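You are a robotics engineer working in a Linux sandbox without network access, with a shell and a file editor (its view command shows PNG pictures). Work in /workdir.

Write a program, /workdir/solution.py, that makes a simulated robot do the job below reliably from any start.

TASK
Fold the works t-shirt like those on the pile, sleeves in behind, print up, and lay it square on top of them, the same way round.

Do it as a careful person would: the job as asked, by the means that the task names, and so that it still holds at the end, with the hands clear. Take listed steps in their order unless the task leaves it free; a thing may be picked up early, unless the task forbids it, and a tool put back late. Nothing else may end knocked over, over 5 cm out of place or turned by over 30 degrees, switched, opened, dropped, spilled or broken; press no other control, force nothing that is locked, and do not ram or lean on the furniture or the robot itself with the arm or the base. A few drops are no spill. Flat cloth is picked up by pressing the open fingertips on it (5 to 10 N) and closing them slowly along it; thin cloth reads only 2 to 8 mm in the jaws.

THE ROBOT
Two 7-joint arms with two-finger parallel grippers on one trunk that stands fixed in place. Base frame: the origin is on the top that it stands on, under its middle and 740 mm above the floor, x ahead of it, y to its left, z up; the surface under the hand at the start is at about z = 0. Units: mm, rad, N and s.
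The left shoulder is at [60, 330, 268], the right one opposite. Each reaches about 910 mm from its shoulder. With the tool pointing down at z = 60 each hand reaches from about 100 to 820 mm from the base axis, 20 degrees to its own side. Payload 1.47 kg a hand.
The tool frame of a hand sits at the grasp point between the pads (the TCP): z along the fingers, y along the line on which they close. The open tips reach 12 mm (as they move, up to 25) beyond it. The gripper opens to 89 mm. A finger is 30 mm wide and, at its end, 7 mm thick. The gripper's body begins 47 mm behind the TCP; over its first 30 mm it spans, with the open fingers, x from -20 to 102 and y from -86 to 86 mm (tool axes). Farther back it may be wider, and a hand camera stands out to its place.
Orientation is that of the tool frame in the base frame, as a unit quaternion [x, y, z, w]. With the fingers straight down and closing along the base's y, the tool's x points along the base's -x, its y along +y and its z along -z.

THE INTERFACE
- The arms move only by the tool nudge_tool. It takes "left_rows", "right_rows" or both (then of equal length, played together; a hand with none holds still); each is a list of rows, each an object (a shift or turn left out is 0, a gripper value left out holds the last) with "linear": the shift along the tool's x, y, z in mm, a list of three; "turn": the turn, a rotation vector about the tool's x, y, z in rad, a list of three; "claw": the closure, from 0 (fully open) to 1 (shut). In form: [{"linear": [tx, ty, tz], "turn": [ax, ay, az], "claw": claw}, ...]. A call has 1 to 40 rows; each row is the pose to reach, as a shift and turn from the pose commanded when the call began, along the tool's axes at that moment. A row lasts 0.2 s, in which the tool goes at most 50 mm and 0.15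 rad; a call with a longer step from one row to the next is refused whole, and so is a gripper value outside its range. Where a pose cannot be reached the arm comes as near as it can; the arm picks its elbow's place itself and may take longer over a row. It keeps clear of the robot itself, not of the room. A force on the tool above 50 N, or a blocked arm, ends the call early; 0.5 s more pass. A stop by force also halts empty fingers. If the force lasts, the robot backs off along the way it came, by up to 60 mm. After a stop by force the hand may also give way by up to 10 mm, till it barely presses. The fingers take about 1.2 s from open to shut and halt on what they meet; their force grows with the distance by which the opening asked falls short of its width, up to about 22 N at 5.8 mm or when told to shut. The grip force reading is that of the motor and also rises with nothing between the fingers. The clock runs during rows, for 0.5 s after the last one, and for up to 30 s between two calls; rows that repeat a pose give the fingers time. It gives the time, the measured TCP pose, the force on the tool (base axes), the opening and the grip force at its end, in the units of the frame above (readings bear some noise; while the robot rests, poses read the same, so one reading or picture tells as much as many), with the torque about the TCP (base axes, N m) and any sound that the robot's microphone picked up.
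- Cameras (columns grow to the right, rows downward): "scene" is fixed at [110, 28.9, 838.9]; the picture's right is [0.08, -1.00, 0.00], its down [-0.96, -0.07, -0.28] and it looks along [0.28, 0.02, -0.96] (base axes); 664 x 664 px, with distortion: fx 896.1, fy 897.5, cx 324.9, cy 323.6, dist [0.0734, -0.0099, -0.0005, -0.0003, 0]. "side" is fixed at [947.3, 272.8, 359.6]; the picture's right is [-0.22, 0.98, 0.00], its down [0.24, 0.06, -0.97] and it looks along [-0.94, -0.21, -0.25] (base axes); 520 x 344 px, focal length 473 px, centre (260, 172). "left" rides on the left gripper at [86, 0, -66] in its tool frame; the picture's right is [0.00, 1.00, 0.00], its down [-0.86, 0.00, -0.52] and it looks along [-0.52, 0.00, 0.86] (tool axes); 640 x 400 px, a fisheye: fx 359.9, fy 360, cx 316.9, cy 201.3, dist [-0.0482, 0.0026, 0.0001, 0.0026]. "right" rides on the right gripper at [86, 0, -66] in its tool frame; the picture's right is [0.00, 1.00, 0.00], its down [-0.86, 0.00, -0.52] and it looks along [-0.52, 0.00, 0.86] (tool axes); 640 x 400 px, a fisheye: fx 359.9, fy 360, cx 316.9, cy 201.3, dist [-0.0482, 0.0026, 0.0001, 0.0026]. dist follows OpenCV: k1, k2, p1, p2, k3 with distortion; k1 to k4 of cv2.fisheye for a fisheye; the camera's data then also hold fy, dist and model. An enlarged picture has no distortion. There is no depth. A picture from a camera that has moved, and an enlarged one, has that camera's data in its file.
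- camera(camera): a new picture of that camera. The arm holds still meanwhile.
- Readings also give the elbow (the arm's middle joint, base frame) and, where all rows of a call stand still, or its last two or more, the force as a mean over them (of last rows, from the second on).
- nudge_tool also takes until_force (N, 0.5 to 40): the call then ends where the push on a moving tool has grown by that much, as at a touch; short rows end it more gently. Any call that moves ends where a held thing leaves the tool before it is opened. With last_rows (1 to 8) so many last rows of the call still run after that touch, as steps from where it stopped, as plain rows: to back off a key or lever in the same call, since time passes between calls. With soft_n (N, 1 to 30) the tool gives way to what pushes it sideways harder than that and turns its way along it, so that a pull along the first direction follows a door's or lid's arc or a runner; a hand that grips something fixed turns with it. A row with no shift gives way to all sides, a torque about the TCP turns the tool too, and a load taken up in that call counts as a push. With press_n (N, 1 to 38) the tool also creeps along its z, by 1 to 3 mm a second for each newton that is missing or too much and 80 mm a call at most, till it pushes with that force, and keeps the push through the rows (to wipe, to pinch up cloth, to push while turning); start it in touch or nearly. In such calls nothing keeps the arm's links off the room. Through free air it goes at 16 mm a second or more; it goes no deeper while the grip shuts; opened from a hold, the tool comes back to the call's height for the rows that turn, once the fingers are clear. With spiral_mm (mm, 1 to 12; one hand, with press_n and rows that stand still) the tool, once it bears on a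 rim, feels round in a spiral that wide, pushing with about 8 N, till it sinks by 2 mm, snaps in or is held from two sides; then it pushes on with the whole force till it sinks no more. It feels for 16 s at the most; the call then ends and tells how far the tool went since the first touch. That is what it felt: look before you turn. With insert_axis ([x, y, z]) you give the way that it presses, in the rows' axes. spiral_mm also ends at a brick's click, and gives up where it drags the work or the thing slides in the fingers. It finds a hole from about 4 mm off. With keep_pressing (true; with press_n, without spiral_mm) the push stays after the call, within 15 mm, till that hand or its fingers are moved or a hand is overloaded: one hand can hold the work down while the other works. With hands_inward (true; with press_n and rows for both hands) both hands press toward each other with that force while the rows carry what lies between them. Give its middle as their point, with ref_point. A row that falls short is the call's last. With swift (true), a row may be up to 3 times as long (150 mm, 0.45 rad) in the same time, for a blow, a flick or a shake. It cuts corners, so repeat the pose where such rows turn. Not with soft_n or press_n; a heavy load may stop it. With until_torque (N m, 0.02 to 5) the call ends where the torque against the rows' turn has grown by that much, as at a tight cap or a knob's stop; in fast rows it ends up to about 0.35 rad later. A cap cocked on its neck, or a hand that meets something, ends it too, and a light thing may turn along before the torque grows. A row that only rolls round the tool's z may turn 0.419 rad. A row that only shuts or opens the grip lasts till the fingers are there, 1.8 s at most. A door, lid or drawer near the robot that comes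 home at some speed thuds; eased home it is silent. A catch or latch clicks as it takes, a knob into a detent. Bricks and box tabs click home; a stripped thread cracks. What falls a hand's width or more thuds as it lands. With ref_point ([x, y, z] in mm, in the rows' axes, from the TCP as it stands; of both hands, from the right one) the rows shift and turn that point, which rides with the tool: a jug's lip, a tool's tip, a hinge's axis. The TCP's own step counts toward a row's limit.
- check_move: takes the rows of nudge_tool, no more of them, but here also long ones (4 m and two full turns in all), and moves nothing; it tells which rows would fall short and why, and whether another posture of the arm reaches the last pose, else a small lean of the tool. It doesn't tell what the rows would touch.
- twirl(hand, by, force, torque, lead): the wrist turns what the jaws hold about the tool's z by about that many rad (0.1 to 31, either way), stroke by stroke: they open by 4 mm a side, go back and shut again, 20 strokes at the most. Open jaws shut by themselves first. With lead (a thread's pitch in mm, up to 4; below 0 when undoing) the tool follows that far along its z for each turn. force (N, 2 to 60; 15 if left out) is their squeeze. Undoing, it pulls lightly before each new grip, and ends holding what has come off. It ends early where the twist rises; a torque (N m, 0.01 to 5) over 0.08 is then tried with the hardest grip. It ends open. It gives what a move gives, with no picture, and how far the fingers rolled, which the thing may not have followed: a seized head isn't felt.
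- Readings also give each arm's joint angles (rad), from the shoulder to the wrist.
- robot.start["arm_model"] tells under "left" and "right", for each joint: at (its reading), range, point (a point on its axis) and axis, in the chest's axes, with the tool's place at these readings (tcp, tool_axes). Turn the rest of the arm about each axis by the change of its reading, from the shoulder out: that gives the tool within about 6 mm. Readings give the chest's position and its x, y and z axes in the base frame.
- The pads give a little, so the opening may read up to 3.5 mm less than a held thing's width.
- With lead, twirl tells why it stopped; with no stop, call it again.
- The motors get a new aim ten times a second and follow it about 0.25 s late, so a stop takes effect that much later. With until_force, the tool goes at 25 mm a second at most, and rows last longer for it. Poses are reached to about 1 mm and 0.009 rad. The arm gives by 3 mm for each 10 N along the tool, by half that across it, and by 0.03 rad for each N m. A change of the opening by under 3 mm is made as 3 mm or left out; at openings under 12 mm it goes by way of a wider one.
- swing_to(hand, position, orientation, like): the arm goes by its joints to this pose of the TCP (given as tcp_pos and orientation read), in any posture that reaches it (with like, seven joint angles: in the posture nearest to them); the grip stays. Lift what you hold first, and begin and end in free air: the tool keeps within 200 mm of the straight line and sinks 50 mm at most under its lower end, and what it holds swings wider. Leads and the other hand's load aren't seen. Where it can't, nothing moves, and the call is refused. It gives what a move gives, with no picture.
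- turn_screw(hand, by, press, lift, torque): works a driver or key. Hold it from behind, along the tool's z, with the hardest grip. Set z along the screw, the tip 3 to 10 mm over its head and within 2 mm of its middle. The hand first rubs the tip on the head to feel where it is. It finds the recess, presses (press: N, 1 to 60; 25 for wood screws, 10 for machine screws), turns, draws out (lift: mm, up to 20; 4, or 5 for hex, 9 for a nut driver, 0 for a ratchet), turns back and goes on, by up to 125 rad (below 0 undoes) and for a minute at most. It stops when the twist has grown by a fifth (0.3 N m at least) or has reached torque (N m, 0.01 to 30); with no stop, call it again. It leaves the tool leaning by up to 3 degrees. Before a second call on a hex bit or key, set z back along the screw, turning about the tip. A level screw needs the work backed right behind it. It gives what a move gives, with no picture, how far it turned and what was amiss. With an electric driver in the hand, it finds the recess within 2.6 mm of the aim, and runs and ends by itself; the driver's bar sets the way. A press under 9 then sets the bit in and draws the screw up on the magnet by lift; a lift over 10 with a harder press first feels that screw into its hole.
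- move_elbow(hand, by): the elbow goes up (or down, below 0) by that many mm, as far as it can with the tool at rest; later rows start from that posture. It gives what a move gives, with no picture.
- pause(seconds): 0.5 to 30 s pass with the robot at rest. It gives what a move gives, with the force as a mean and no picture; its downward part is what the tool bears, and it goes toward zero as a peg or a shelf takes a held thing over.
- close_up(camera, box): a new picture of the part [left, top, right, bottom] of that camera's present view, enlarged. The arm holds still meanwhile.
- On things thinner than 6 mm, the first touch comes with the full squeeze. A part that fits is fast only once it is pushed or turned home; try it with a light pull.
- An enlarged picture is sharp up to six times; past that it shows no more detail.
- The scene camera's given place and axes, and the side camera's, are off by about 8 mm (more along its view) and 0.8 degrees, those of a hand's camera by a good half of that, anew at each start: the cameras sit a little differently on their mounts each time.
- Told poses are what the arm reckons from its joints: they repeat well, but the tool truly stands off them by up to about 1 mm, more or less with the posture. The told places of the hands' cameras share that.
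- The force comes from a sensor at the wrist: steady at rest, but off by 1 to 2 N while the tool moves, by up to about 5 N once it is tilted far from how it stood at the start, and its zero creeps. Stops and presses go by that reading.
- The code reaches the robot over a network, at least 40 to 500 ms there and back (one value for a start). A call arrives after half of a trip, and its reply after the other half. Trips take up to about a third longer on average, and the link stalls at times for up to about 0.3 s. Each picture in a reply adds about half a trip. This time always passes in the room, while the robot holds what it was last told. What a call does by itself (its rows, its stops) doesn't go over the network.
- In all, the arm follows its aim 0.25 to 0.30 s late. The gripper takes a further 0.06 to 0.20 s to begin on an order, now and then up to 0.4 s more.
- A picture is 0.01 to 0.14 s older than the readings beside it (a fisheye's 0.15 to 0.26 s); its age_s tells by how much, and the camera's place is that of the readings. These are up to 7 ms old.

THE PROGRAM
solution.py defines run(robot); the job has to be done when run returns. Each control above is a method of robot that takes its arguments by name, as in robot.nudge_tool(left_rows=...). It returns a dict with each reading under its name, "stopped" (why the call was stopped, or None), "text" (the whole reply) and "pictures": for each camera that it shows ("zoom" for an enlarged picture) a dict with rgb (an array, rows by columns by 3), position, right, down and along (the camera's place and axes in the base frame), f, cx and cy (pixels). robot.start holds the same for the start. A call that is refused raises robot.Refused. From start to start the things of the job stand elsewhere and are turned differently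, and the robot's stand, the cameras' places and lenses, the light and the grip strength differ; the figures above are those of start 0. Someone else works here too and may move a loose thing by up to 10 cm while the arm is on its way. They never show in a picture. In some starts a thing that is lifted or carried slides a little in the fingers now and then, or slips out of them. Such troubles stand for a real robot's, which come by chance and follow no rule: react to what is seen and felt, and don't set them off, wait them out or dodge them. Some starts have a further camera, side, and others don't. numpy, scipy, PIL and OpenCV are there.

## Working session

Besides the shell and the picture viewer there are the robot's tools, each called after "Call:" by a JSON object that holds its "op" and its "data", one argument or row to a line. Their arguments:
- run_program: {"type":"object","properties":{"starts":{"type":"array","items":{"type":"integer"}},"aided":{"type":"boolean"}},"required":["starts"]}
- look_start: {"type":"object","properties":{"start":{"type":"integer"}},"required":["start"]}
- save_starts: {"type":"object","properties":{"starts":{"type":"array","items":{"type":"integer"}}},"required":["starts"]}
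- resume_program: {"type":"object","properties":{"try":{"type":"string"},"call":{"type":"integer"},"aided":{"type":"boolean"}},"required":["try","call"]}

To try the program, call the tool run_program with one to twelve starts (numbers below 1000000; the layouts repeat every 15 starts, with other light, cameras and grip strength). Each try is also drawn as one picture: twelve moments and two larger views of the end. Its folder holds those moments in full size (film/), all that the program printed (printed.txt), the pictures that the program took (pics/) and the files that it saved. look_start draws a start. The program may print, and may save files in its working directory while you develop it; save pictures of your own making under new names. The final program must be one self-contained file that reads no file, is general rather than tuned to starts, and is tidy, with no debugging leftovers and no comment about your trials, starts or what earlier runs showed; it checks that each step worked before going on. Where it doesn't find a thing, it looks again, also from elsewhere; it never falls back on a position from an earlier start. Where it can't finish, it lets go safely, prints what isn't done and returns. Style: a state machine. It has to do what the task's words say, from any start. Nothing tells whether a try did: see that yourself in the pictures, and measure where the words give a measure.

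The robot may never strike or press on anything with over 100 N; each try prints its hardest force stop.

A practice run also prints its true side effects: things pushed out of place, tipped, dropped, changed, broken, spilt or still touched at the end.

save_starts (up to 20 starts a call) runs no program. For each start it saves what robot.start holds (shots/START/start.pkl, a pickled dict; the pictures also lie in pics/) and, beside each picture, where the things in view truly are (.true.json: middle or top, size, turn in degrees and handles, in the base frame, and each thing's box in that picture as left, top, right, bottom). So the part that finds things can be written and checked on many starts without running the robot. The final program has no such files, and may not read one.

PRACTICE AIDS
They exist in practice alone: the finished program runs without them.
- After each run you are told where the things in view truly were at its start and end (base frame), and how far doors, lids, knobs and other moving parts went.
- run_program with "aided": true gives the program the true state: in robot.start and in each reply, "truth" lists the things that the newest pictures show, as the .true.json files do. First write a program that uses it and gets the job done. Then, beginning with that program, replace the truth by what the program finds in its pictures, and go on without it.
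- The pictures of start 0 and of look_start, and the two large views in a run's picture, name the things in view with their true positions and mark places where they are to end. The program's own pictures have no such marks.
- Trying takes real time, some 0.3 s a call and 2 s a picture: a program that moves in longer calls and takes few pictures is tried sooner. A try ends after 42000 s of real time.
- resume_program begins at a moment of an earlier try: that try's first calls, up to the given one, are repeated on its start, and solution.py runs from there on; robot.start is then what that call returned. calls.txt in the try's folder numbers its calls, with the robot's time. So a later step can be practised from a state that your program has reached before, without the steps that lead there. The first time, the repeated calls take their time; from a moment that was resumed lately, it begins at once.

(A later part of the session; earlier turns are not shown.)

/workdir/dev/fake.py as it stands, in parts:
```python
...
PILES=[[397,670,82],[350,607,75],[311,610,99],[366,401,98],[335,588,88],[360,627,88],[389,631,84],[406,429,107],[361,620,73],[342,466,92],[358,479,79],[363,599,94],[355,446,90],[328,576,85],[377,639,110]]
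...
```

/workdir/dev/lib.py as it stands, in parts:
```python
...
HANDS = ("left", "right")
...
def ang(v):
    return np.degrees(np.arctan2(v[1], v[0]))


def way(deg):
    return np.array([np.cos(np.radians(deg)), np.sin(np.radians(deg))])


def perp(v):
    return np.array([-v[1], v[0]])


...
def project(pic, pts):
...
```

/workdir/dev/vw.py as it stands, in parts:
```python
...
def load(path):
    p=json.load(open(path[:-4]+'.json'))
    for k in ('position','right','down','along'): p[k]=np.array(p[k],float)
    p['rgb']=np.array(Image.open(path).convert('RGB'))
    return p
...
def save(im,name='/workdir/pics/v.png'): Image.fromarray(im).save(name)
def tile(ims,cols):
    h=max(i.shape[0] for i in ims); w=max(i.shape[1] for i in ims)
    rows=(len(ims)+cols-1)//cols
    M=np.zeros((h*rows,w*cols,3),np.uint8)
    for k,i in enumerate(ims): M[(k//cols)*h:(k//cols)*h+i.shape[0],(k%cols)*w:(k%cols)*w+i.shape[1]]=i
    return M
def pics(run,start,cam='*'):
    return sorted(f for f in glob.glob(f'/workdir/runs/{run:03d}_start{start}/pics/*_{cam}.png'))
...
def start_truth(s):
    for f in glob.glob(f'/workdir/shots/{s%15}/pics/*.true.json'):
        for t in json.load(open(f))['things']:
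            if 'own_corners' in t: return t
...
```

View /workdir/pics/v.png

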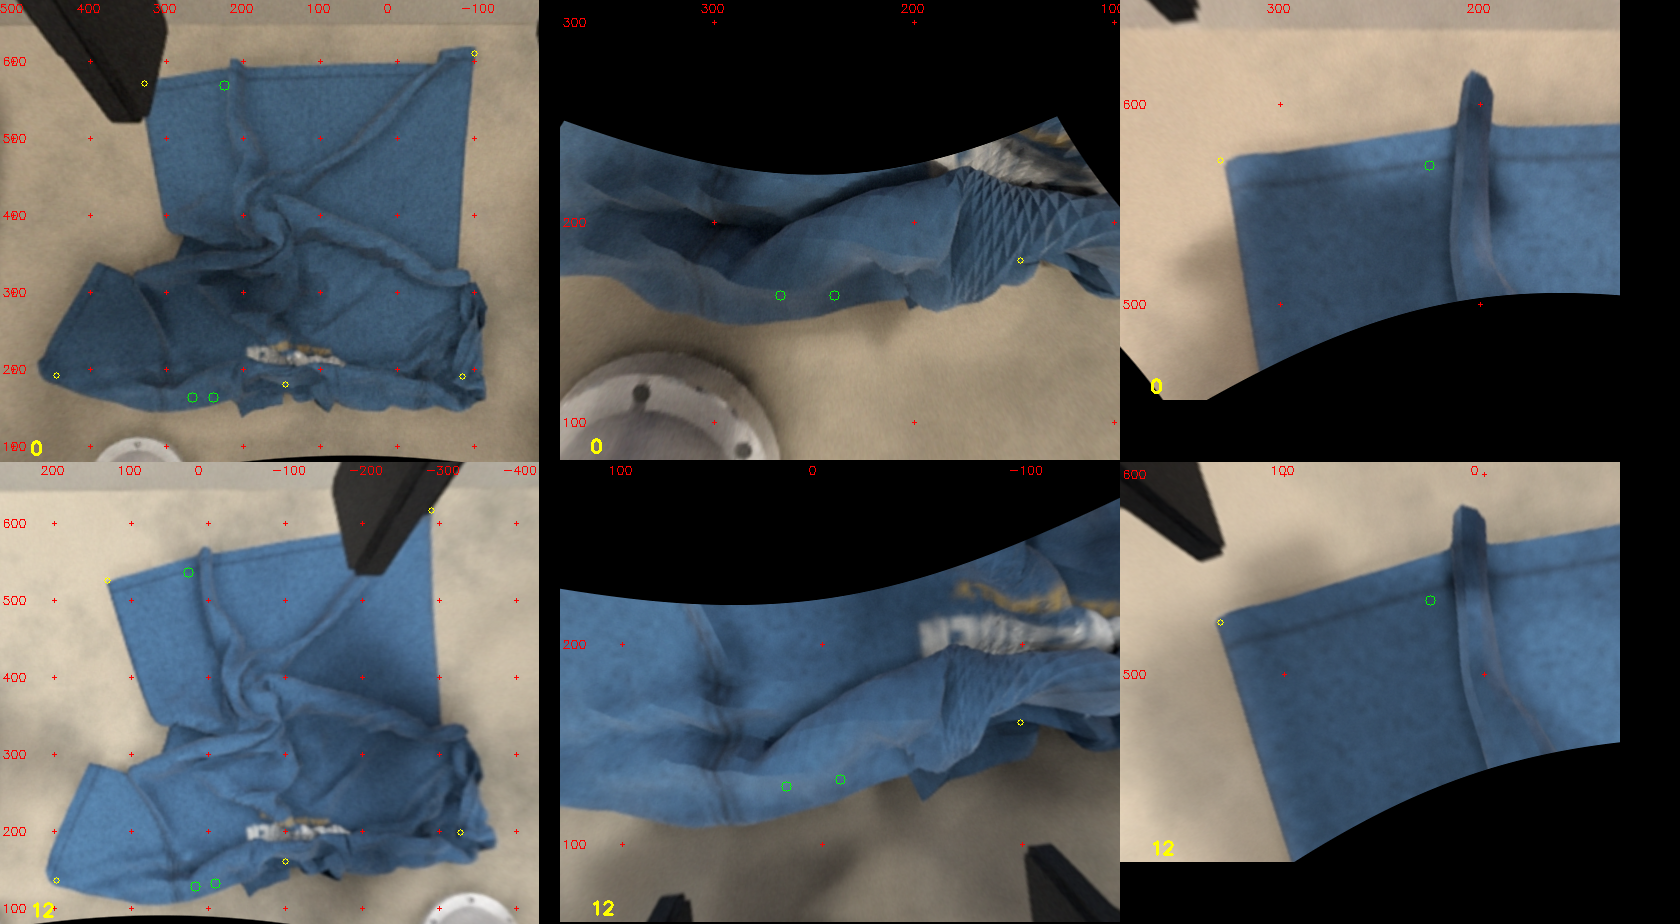

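```bash
cd /workdir/dev; cat > see.py <<'E'
from lib import *
RES, FAR, LEFT = 1.5, 720.0, 1000.0
GRID = np.stack(np.meshgrid(np.arange(FAR, 40, -RES), np.arange(LEFT, -800, -RES), indexing="ij"), -1)


class View:
    """A picture laid out on the level plane at height z."""

    def __init__(self, pic, z):
        self.eye = np.asarray(pic["position"], float)
        u, v = project(pic, np.dstack([GRID, np.full(GRID.shape[:2], z)]))
        self.rgb = cv2.remap(pic["rgb"], u.astype(np.float32), v.astype(np.float32), cv2.INTER_LINEAR)
        r, g, b = cv2.GaussianBlur(self.rgb.astype(np.float32), (0, 0), 0.8).transpose(2, 0, 1)
        self.blue = (b - r) / (b + r + 20)
        self.light = (r + g + b) / 3
        mask = (self.blue > 0.10).astype(np.uint8)
        self.cloth = cv2.morphologyEx(mask, cv2.MORPH_OPEN, np.ones((3, 3), np.uint8))

    def outlines(self, least=20000):
        found = cv2.findContours(self.cloth, cv2.RETR_EXTERNAL, cv2.CHAIN_APPROX_NONE)[0]
        return [GRID[c[:, 0, 1], c[:, 0, 0]] for c in found if cv2.contourArea(c) * RES ** 2 > least]

    def outline_near(self, xy, least=20000):
        found = self.outlines(least)
        return min(found, key=lambda c: np.linalg.norm(middle(c) - xy)) if found else None


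def middle(outline):
    m = cv2.moments(outline.astype(np.float32))
    return np.array([m["m10"], m["m01"]]) / m["m00"]


def furthest(points, direction):
    return points[np.argmax(points @ direction)]
E
cat > /tmp/a.py <<'E'
from vw import *
from see import *
for s in (0,1,2,3,5,6,7,8,11,12,13,14):
    t=start_truth(s); hn,hp,sp,sn=[np.array(c[:2]) for c in t['own_corners']]; neck=np.array(t['neck'][:2])
    rot=ang(hp-hn)-95
    L=pics(11,s,'left'); R=pics(11,s,'right')
    out=[]
    for f in (L[3],L[4],R[1],R[2],R[3],R[-1]):
        v=View(load(f),3); c=v.outline_near(t['centre'][:2],5000)
        out.append((furthest(c,way(rot+50))-hp).round().astype(int).tolist())
    o2=[]
    for f in (L[1],L[3],R[1],R[3]):
        v=View(load(f),6); c=v.outline_near(t['centre'][:2],5000)
        d=furthest(c,way(rot+105))-neck
        o2.append([int(d@way(rot)),int(d@way(rot+90))])
    v=View(load(L[3]),3); m=v.cloth>0
    print(s,out,o2,np.percentile(v.blue[m],[5,50,95]).round(2),np.percentile(v.blue[~m&(v.light>60)],[5,50,95]).round(2))
E
./py /tmp/a.py
```

```text
0 [[4, -16], [6, 1], [-5, -10], [-2, -8], [19, -246], [-2, -5]] [[25, 305], [22, 315], [27, 302], [-14, -63]] [0.19 0.24 0.26] [-0.15 -0.13 -0.01]
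1 [[-8, -12], [-3, 3], [-9, -3], [0, -9], [28, -165], [-2, -3]] [[30, 300], [27, 296], [20, 308], [-20, 42]] [0.22 0.29 0.31] [-0.1  -0.09  0.04]
2 [[0, 6], [15, 4], [0, -6], [-2, -1], [15, -154], [4, -1]] [[19, 301], [11, 323], [31, 309], [-19, 19]] [0.18 0.24 0.25] [-0.15 -0.14 -0.02]
3 [[0, -5], [2, 0], [0, -11], [2, 7], [-3, -10], [4, -5]] [[32, 301], [26, 306], [23, 300], [-17, 245]] [0.19 0.26 0.28] [-0.13 -0.12 -0.05]
5 [[2, 8], [4, -9], [-2, -8], [-7, -12], [26, -201], [2, -4]] [[33, 313], [24, 321], [31, 304], [0, -9]] [0.22 0.29 0.3 ] [-0.09 -0.08  0.04]
6 [[2, -18], [-6, 1], [-4, -6], [2, 6], [33, -204], [2, -4]] [[31, 296], [22, 298], [21, 303], [-23, 7]] [0.21 0.28 0.29] [-0.11 -0.1   0.03]
7 [[2, -18], [8, 6], [-10, 3], [6, -10], [10, -15], [-10, -4]] [[23, 283], [20, 296], [20, 313], [7, 265]] [0.17 0.23 0.25] [-0.16 -0.15 -0.08]
8 [[0, 8], [6, -8], [-2, -13], [-6, -6], [15, -193], [3, -8]] [[27, 312], [24, 323], [34, 296], [-3, -10]] [0.2  0.26 0.28] [-0.12 -0.11  0.01]
11 [[-4, -8], [-4, -1], [5, -1], [0, 2], [26, -169], [2, 2]] [[33, 305], [34, 301], [29, 313], [-25, 35]] [0.22 0.31 0.32] [-0.08 -0.07  0.06]
12 [[-4, -2], [4, -4], [2, -2], [-2, -5], [17, -56], [0, 0]] [[31, 304], [20, 306], [31, 308], [-20, 198]] [0.22 0.3  0.31] [-0.09 -0.08 -0.01]
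13 [[-2, 3], [-8, -9], [4, 2], [12, 10], [12, -171], [0, 6]] [[34, 313], [28, 312], [19, 320], [-26, -10]] [0.21 0.28 0.29] [-0.11 -0.1   0.03]
14 [[-3, -8], [3, 0], [0, 13], [2, -6], [44, -182], [-3, 6]] [[29, 302], [23, 302], [20, 326], [-18, 33]] [0.21 0.27 0.28] [-0.12 -0.1   0.02]
```

```bash
cd /workdir/dev; cat > cal.py <<'E'
from see import *
from scipy.optimize import least_squares
from itertools import combinations


def frame(pic):
    return np.array([pic["right"], pic["down"], pic["along"]], float).T


def corrected(pic, error):
    R = frame(pic)
    right, down, along = (R @ Rot.from_rotvec(error[3:] / 570).as_matrix()).T
    return dict(pic, position=pic["position"] + R @ error[:3], right=right, down=down, along=along)


def shared_points(a, b):
    def texture(view):
        log = np.log(view.light + 20)
        return np.clip(128 + 500 * (log - cv2.GaussianBlur(log, (0, 0), 8)), 0, 255).astype(np.uint8)
    clear = ((a.light > 45) & (b.light > 45) & (GRID[..., 0] > 130) & (GRID[..., 0] < 620)).astype(np.uint8)
    clear = cv2.erode(clear, np.ones((21, 21), np.uint8)) & cv2.dilate(a.cloth, np.ones((9, 9), np.uint8))
    ta, tb = texture(a), texture(b)
    p = cv2.goodFeaturesToTrack(ta, 150, 0.03, 10, mask=clear, blockSize=7)
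    if p is None:
        return np.zeros((2, 0, 2))
    q, found, _ = cv2.calcOpticalFlowPyrLK(ta, tb, p, None, winSize=(21, 21), maxLevel=3)
    back = cv2.calcOpticalFlowPyrLK(tb, ta, q, None, winSize=(21, 21), maxLevel=3)[0]
    good = (found[:, 0] > 0) & (np.linalg.norm(back - p, axis=2)[:, 0] < 0.5)
    return np.array([FAR, LEFT]) - RES * np.array([p[good, 0, ::-1], q[good, 0, ::-1]])


def mount_errors(shots):
    views = [View(pic, 10) for _, pic in shots]
    pairs = [(i, j, shared_points(views[i], views[j])) for i, j in combinations(range(len(shots)), 2)]

    def ray(k, xy, errors):
        hand, pic = shots[k]
        true = corrected(pic, errors[6 * HANDS.index(hand):][:6])
        d = (np.c_[xy, np.full(len(xy), 10)] - pic["position"]) @ frame(pic) @ frame(true).T
        slope = d[:, :2] / d[:, 2:]
        return true["position"][:2] + slope * (10 - true["position"][2]), slope

    def misfit(errors):
        out = [errors / 4]
        for i, j, (xi, xj) in pairs:
            (pi, si), (pj, sj) = ray(i, xi, errors), ray(j, xj, errors)
            gap, s = pi - pj, si - sj
            rise = -(gap * s).sum(1) / ((s * s).sum(1) + 0.005)
            out += [(gap + rise[:, None] * s).ravel() / 2, rise / 28]
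        return np.concatenate(out)
    fit = least_squares(misfit, np.zeros(12), loss="cauchy")
    return dict(zip(HANDS, fit.x.reshape(2, 6))), [len(p[2][0]) for p in pairs], np.median(abs(fit.fun[12:]))
E
cat > /tmp/a.py <<'E'
from vw import *
from cal import *
import time,pickle
E={}
for s in (0,1,2,3,5,6,7,8,11,12,13,14):
    t=start_truth(s); hn,hp,sp,sn=[np.array(c[:2]) for c in t['own_corners']]; neck=np.array(t['neck'][:2])
    rot=ang(hp-hn)-95
    L=pics(11,s,'left'); R=pics(11,s,'right')
    t0=time.time()
    err,n,med=mount_errors([('left',load(L[k])) for k in (1,3,4)]+[('right',load(R[k])) for k in (1,2)])
    E[s]=err
    ld=lambda f: corrected(load(f),err['left' if 'left' in f else 'right'])
    out=[]
    for f in (L[3],L[4],R[1],R[2],R[-1]):
        v=View(ld(f),3); c=v.outline_near(t['centre'][:2],5000)
        out.append((furthest(c,way(rot+50))-hp).round().astype(int).tolist())
    o2=[]
    for f in (L[1],L[3],R[1]):
        v=View(ld(f),6); c=v.outline_near(t['centre'][:2],5000)
        d=furthest(c,way(rot+115))-neck
        o2.append([int(d@way(rot)),int(d@way(rot+90))])
    print(s,out,o2,sum(n),round(med,2),round(time.time()-t0,1),err['left'].round().astype(int),err['right'].round().astype(int))
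pickle.dump(E,open('/tmp/E11.pkl','wb'))
E
./py /tmp/a.py
```

```text
0 [[0, -26], [-2, -8], [-4, -11], [-4, -12], [-2, -10]] [[30, 306], [25, 300], [30, 300]] 527 0.28 0.8 [ 2  4 17  3 -3  3] [-3 -2  3 -2  2  2]
1 [[-6, -4], [-2, -6], [-3, -8], [-3, -10], [-4, -9]] [[21, 305], [22, 302], [24, 301]] 560 0.28 0.8 [ 6  0 -1 -1  1  6] [-4 -6  3 -9  1  3]
2 [[-6, -6], [-4, -6], [-6, -10], [-3, -10], [-3, -8]] [[25, 306], [25, 303], [25, 300]] 531 0.23 0.8 [ 3  2 30 -1 -5  1] [ 0 -6  9 -3  1  0]
3 [[-6, -4], [-3, -4], [-6, -6], [-3, -8], [0, -11]] [[30, 310], [24, 302], [24, 300]] 742 0.2 0.8 [ 1 -2 15  0  1  1] [ 6 -4 16 -1  3  1]
5 [[-10, -14], [-6, -14], [-8, -16], [-8, -18], [-1, -14]] [[27, 307], [26, 294], [26, 291]] 566 0.26 0.7 [-4 -4 25  0 -4  2] [ 1 -4 11  1 -2  2]
6 [[-8, -18], [-9, -16], [-12, -14], [-8, -14], [2, -11]] [[27, 305], [23, 292], [23, 292]] 574 0.27 0.8 [  7 -10  16  -6  -2   3] [ 3  0 20  2  2  1]
7 [[-6, -8], [-3, -8], [-6, -9], [-4, -9], [-2, -15]] [[35, 310], [28, 301], [21, 296]] 576 0.25 0.8 [ 8  3 27  5  4  1] [-4  2 14 -4 -3  5]
8 [[-8, -7], [-4, -7], [-8, -8], [-4, -10], [0, -7]] [[25, 305], [27, 300], [27, 299]] 508 0.23 0.8 [-4 -3 17 -3 -4 -1] [ 3 -1  1  2  2 -1]
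11 [[-7, -7], [-2, -7], [-4, -12], [-6, -14], [-6, -12]] [[19, 304], [21, 297], [23, 294]] 555 0.31 0.8 [ 0 -4  4 -1  3  2] [ 4 -7 21 -2 -1  1]
12 [[-7, -6], [-4, -6], [-8, -10], [-6, -11], [-2, -16]] [[32, 312], [24, 298], [25, 295]] 618 0.19 0.8 [ 0 -2 20 -1  0  4] [-1 -4 18  2 -1  3]
13 [[-7, -3], [-4, -4], [-6, -8], [-4, -4], [0, -4]] [[18, 303], [23, 304], [20, 301]] 518 0.31 0.8 [-3 -8  0 -2 -2  0] [ 4  3 23  2  0 -5]
14 [[-4, -6], [-3, -8], [-6, -8], [-2, -10], [0, -6]] [[24, 305], [22, 301], [22, 301]] 586 0.26 0.8 [ 2 -1  8 -1  2 -1] [ 0  0 15  0 -8  3]
```

```bash
cd /workdir/dev; python3 - <<'E'
s=open('cal.py').read()
s=s.replace("out = [errors / 4]","out = [np.tile(errors / 40, 100)]")
s=s.replace("out += [(gap + rise[:, None] * s).ravel() / 2, rise / 28]","out.append((gap + rise[:, None] * s).ravel() / 3)")
s=s.replace("(s * s).sum(1) + 0.005","(s * s).sum(1) + 0.001").replace("fit.fun[12:]","fit.fun[1200:]")
open('cal.py','w').write(s)
E
./py /tmp/a.py
```

```text
0 [[6, -22], [1, -4], [1, -5], [0, -5], [0, -2]] [[27, 305], [27, 309], [28, 309]] 527 0.12 0.7 [ 1  5  8  3 -2  3] [-3  1 -6 -2  2  2]
1 [[-4, -4], [-3, -4], [-4, -8], [-3, -9], [-2, -8]] [[24, 307], [23, 304], [21, 301]] 560 0.11 0.7 [ 6  2 -2  0  1  6] [-4 -3  2 -6  1  3]
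2 [[4, 0], [3, 2], [4, 0], [3, 2], [4, 5]] [[18, 298], [22, 315], [22, 315]] 531 0.09 0.7 [ 3  6 10 -1 -5  1] [ 0 -1 -9 -2  1  0]
3 [[2, -4], [0, -2], [0, -2], [0, -2], [3, 1]] [[22, 299], [20, 305], [20, 307]] 742 0.06 0.7 [ 1  1 -1  0  1  1] [ 6  0  1 -1  3  1]
5 [[-1, -4], [-1, -4], [0, -6], [-2, -6], [0, -2]] [[20, 301], [22, 304], [22, 304]] 566 0.12 0.7 [-4  0  7  0 -4  2] [ 0  0 -6  1 -1  2]
6 [[3, -12], [-4, -5], [-2, -4], [-2, 0], [4, 1]] [[19, 298], [19, 303], [21, 307]] 574 0.12 0.7 [ 7 -4 -2 -4 -1  3] [2 4 2 2 3 1]
7 [[2, -6], [2, -6], [2, -4], [0, -3], [0, 0]] [[28, 298], [23, 305], [22, 307]] 576 0.09 0.7 [8 7 7 4 4 1] [-5  7 -5 -3 -3  5]
8 [[-2, -4], [-2, -2], [-2, -4], [-2, -4], [2, -2]] [[22, 302], [24, 307], [25, 306]] 508 0.08 0.7 [-4  0  7 -2 -4 -2] [ 2  1 -8  2  2 -1]
11 [[0, -4], [0, -1], [0, -2], [-1, -6], [-1, -2]] [[21, 303], [21, 306], [24, 306]] 555 0.13 0.7 [ 0  0 -9  0  3  2] [ 3 -3  8 -1 -1  1]
12 [[0, -4], [0, -4], [0, -4], [-1, -4], [2, -2]] [[26, 303], [20, 305], [23, 306]] 618 0.07 0.7 [ 0  2  1 -1  0  4] [-1  0  0  2 -1  3]
13 [[0, 0], [0, 0], [2, 0], [0, 3], [2, 4]] [[24, 304], [19, 311], [21, 313]] 518 0.13 0.7 [ -3  -3 -12  -1  -3   0] [ 3  4 11  1  1 -5]
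14 [[2, -2], [0, -2], [0, 0], [0, 0], [2, 1]] [[23, 302], [20, 307], [20, 310]] 586 0.11 0.7 [ 2  2 -3 -1  2 -1] [-1  2  4  0 -8  3]
```

```bash
cd /workdir/dev; cat >> see.py <<'E'


def box(outline, degrees):
    """Centre, axis and size of the rectangle that fits an outline, with its axis near the given direction."""
    points = outline.astype(np.float32)
    turn = cv2.minAreaRect(points)[2]
    turn = degrees + (turn - degrees + 45) % 90 - 45
    axes2 = np.array([way(turn), way(turn + 90)])
    low, high = (points @ axes2.T).min(0), (points @ axes2.T).max(0)
    return (low + high) / 2 @ axes2, turn, high - low


def lettering(view, outline):
    inside = np.zeros(view.cloth.shape, np.uint8)
    cv2.fillPoly(inside, [np.int32(([FAR, LEFT] - outline)[:, ::-1] / RES + 0.5)], 1)
    inside = cv2.erode(inside, np.ones((7, 7), np.uint8)) > 0
    red = view.rgb[..., 0].astype(np.float32)
    white = inside & (red > 1.9 * np.median(red[inside])) & (view.blue > -0.12) & (view.blue < 0.12)
    joined = cv2.morphologyEx(white.astype(np.uint8), cv2.MORPH_CLOSE, np.ones((5, 5), np.uint8))
    n, labels, stats, _ = cv2.connectedComponentsWithStats(joined)
    if n < 2:
        return None
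    return GRID[labels == 1 + np.argmax(stats[1:, cv2.CC_STAT_AREA])]
E
cat > /tmp/a.py <<'E'
from vw import *
from cal import *
from fake import PILES
import time,pickle
E=pickle.load(open('/tmp/E11.pkl','rb'))
ims=[]
for s in E:
    L=pics(11,s,'left'); P=PILES[s]; a=way(P[2]-90); l=perp(a)
    o=[]
    for f in (L[1],L[2]):
        v=View(corrected(load(f),E[s]['left']),34); c=v.outline_near(P[:2])
        m,t,sz=box(c,0); d=m-P[:2]
        w=lettering(v,c); m2,t2,sz2=box(w,0); d2=m2-P[:2]
        o.append(f"[{d@a:4.0f} {d@l:4.0f} {t-P[2]+90:5.1f} {sz.round()} | {d2@a:4.0f} {d2@l:4.0f} {t2-P[2]+90:5.1f} {sz2.round()}]")
    print(s,*o)
    if s in (0,5,7,13):
        im=v.rgb.copy()
        for p in w[::3]: im[int((FAR-p[0])/RES),int((LEFT-p[1])/RES)]=(255,0,0)
        pts=np.array([P[:2]+i*186*a+j*143*l for i,j in((1,1),(1,-1),(-1,-1),(-1,1))])
        cv2.polylines(im,[np.int32(([FAR,LEFT]-pts)[:,::-1]/RES)],True,(255,255,0),1)
        c0=int((LEFT-P[1])/RES); ims.append(im[40:440,max(0,c0-170):c0+170])
save(tile(ims,4))
E
./py /tmp/a.py
```

```text
0 [   3    1  -0.5 [355. 279.] |   -3    1  -0.5 [ 55. 184.]] [   7    5   1.3 [353. 278.] |   -4    2   0.2 [ 56. 185.]]
1 [   2    1  -0.2 [349. 277.] |   -5   -0  -1.3 [ 54. 181.]] [   7    5   1.0 [345. 277.] |   -2    1  -1.1 [ 56. 181.]]
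2 [   3    5   0.1 [361. 285.] |   -4    3  -0.4 [ 56. 188.]] [   4    5   0.9 [359. 286.] |   -7    2  -1.0 [ 57. 188.]]
3 [   2    3  -0.9 [356. 289.] |   -4   -1  -0.1 [ 56. 186.]] [   4    6  -0.1 [353. 290.] |   -6   -0  -0.2 [ 56. 186.]]
5 [   4    0  -0.7 [353. 278.] |   -2   -1  -1.4 [ 55. 183.]] [   7    1   0.2 [348. 278.] |   -3   -1  -0.9 [ 55. 183.]]
6 [  -1   -3  -0.5 [356. 278.] |   -6   -2  -0.3 [ 55. 184.]] [   6    2   1.1 [351. 280.] |   -3   -0   0.8 [ 56. 184.]]
7 [   2    1  -0.8 [355. 289.] |   -4   -2   0.1 [ 56. 186.]] [   7    4   0.4 [356. 288.] |   -5   -2  -0.5 [ 55. 187.]]
8 [   3    1   0.2 [353. 278.] |   -4    0  -0.5 [ 55. 184.]] [   6    4   1.1 [349. 280.] |   -3    0  -0.0 [ 57. 184.]]
11 [   3    1  -1.3 [354. 280.] |   -2    1  -1.2 [ 54. 183.]] [   7    4   0.4 [350. 280.] |   -2    1  -1.4 [ 55. 182.]]
12 [   2    2   0.0 [354. 285.] |   -3   -1   0.0 [ 56. 183.]] [   4    3   0.0 [351. 286.] |   -5   -1  -0.9 [ 55. 183.]]
13 [   0    3  -0.3 [357. 283.] |   -6    1  -0.3 [ 57. 185.]] [   3    5   0.8 [354. 286.] |   -6   -0   0.1 [ 57. 185.]]
14 [   0    0  -0.6 [362. 281.] |   -4    0  -2.2 [ 55. 184.]] [   4    2   0.9 [355. 281.] |   -3    0  -0.2 [ 56. 186.]]
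```

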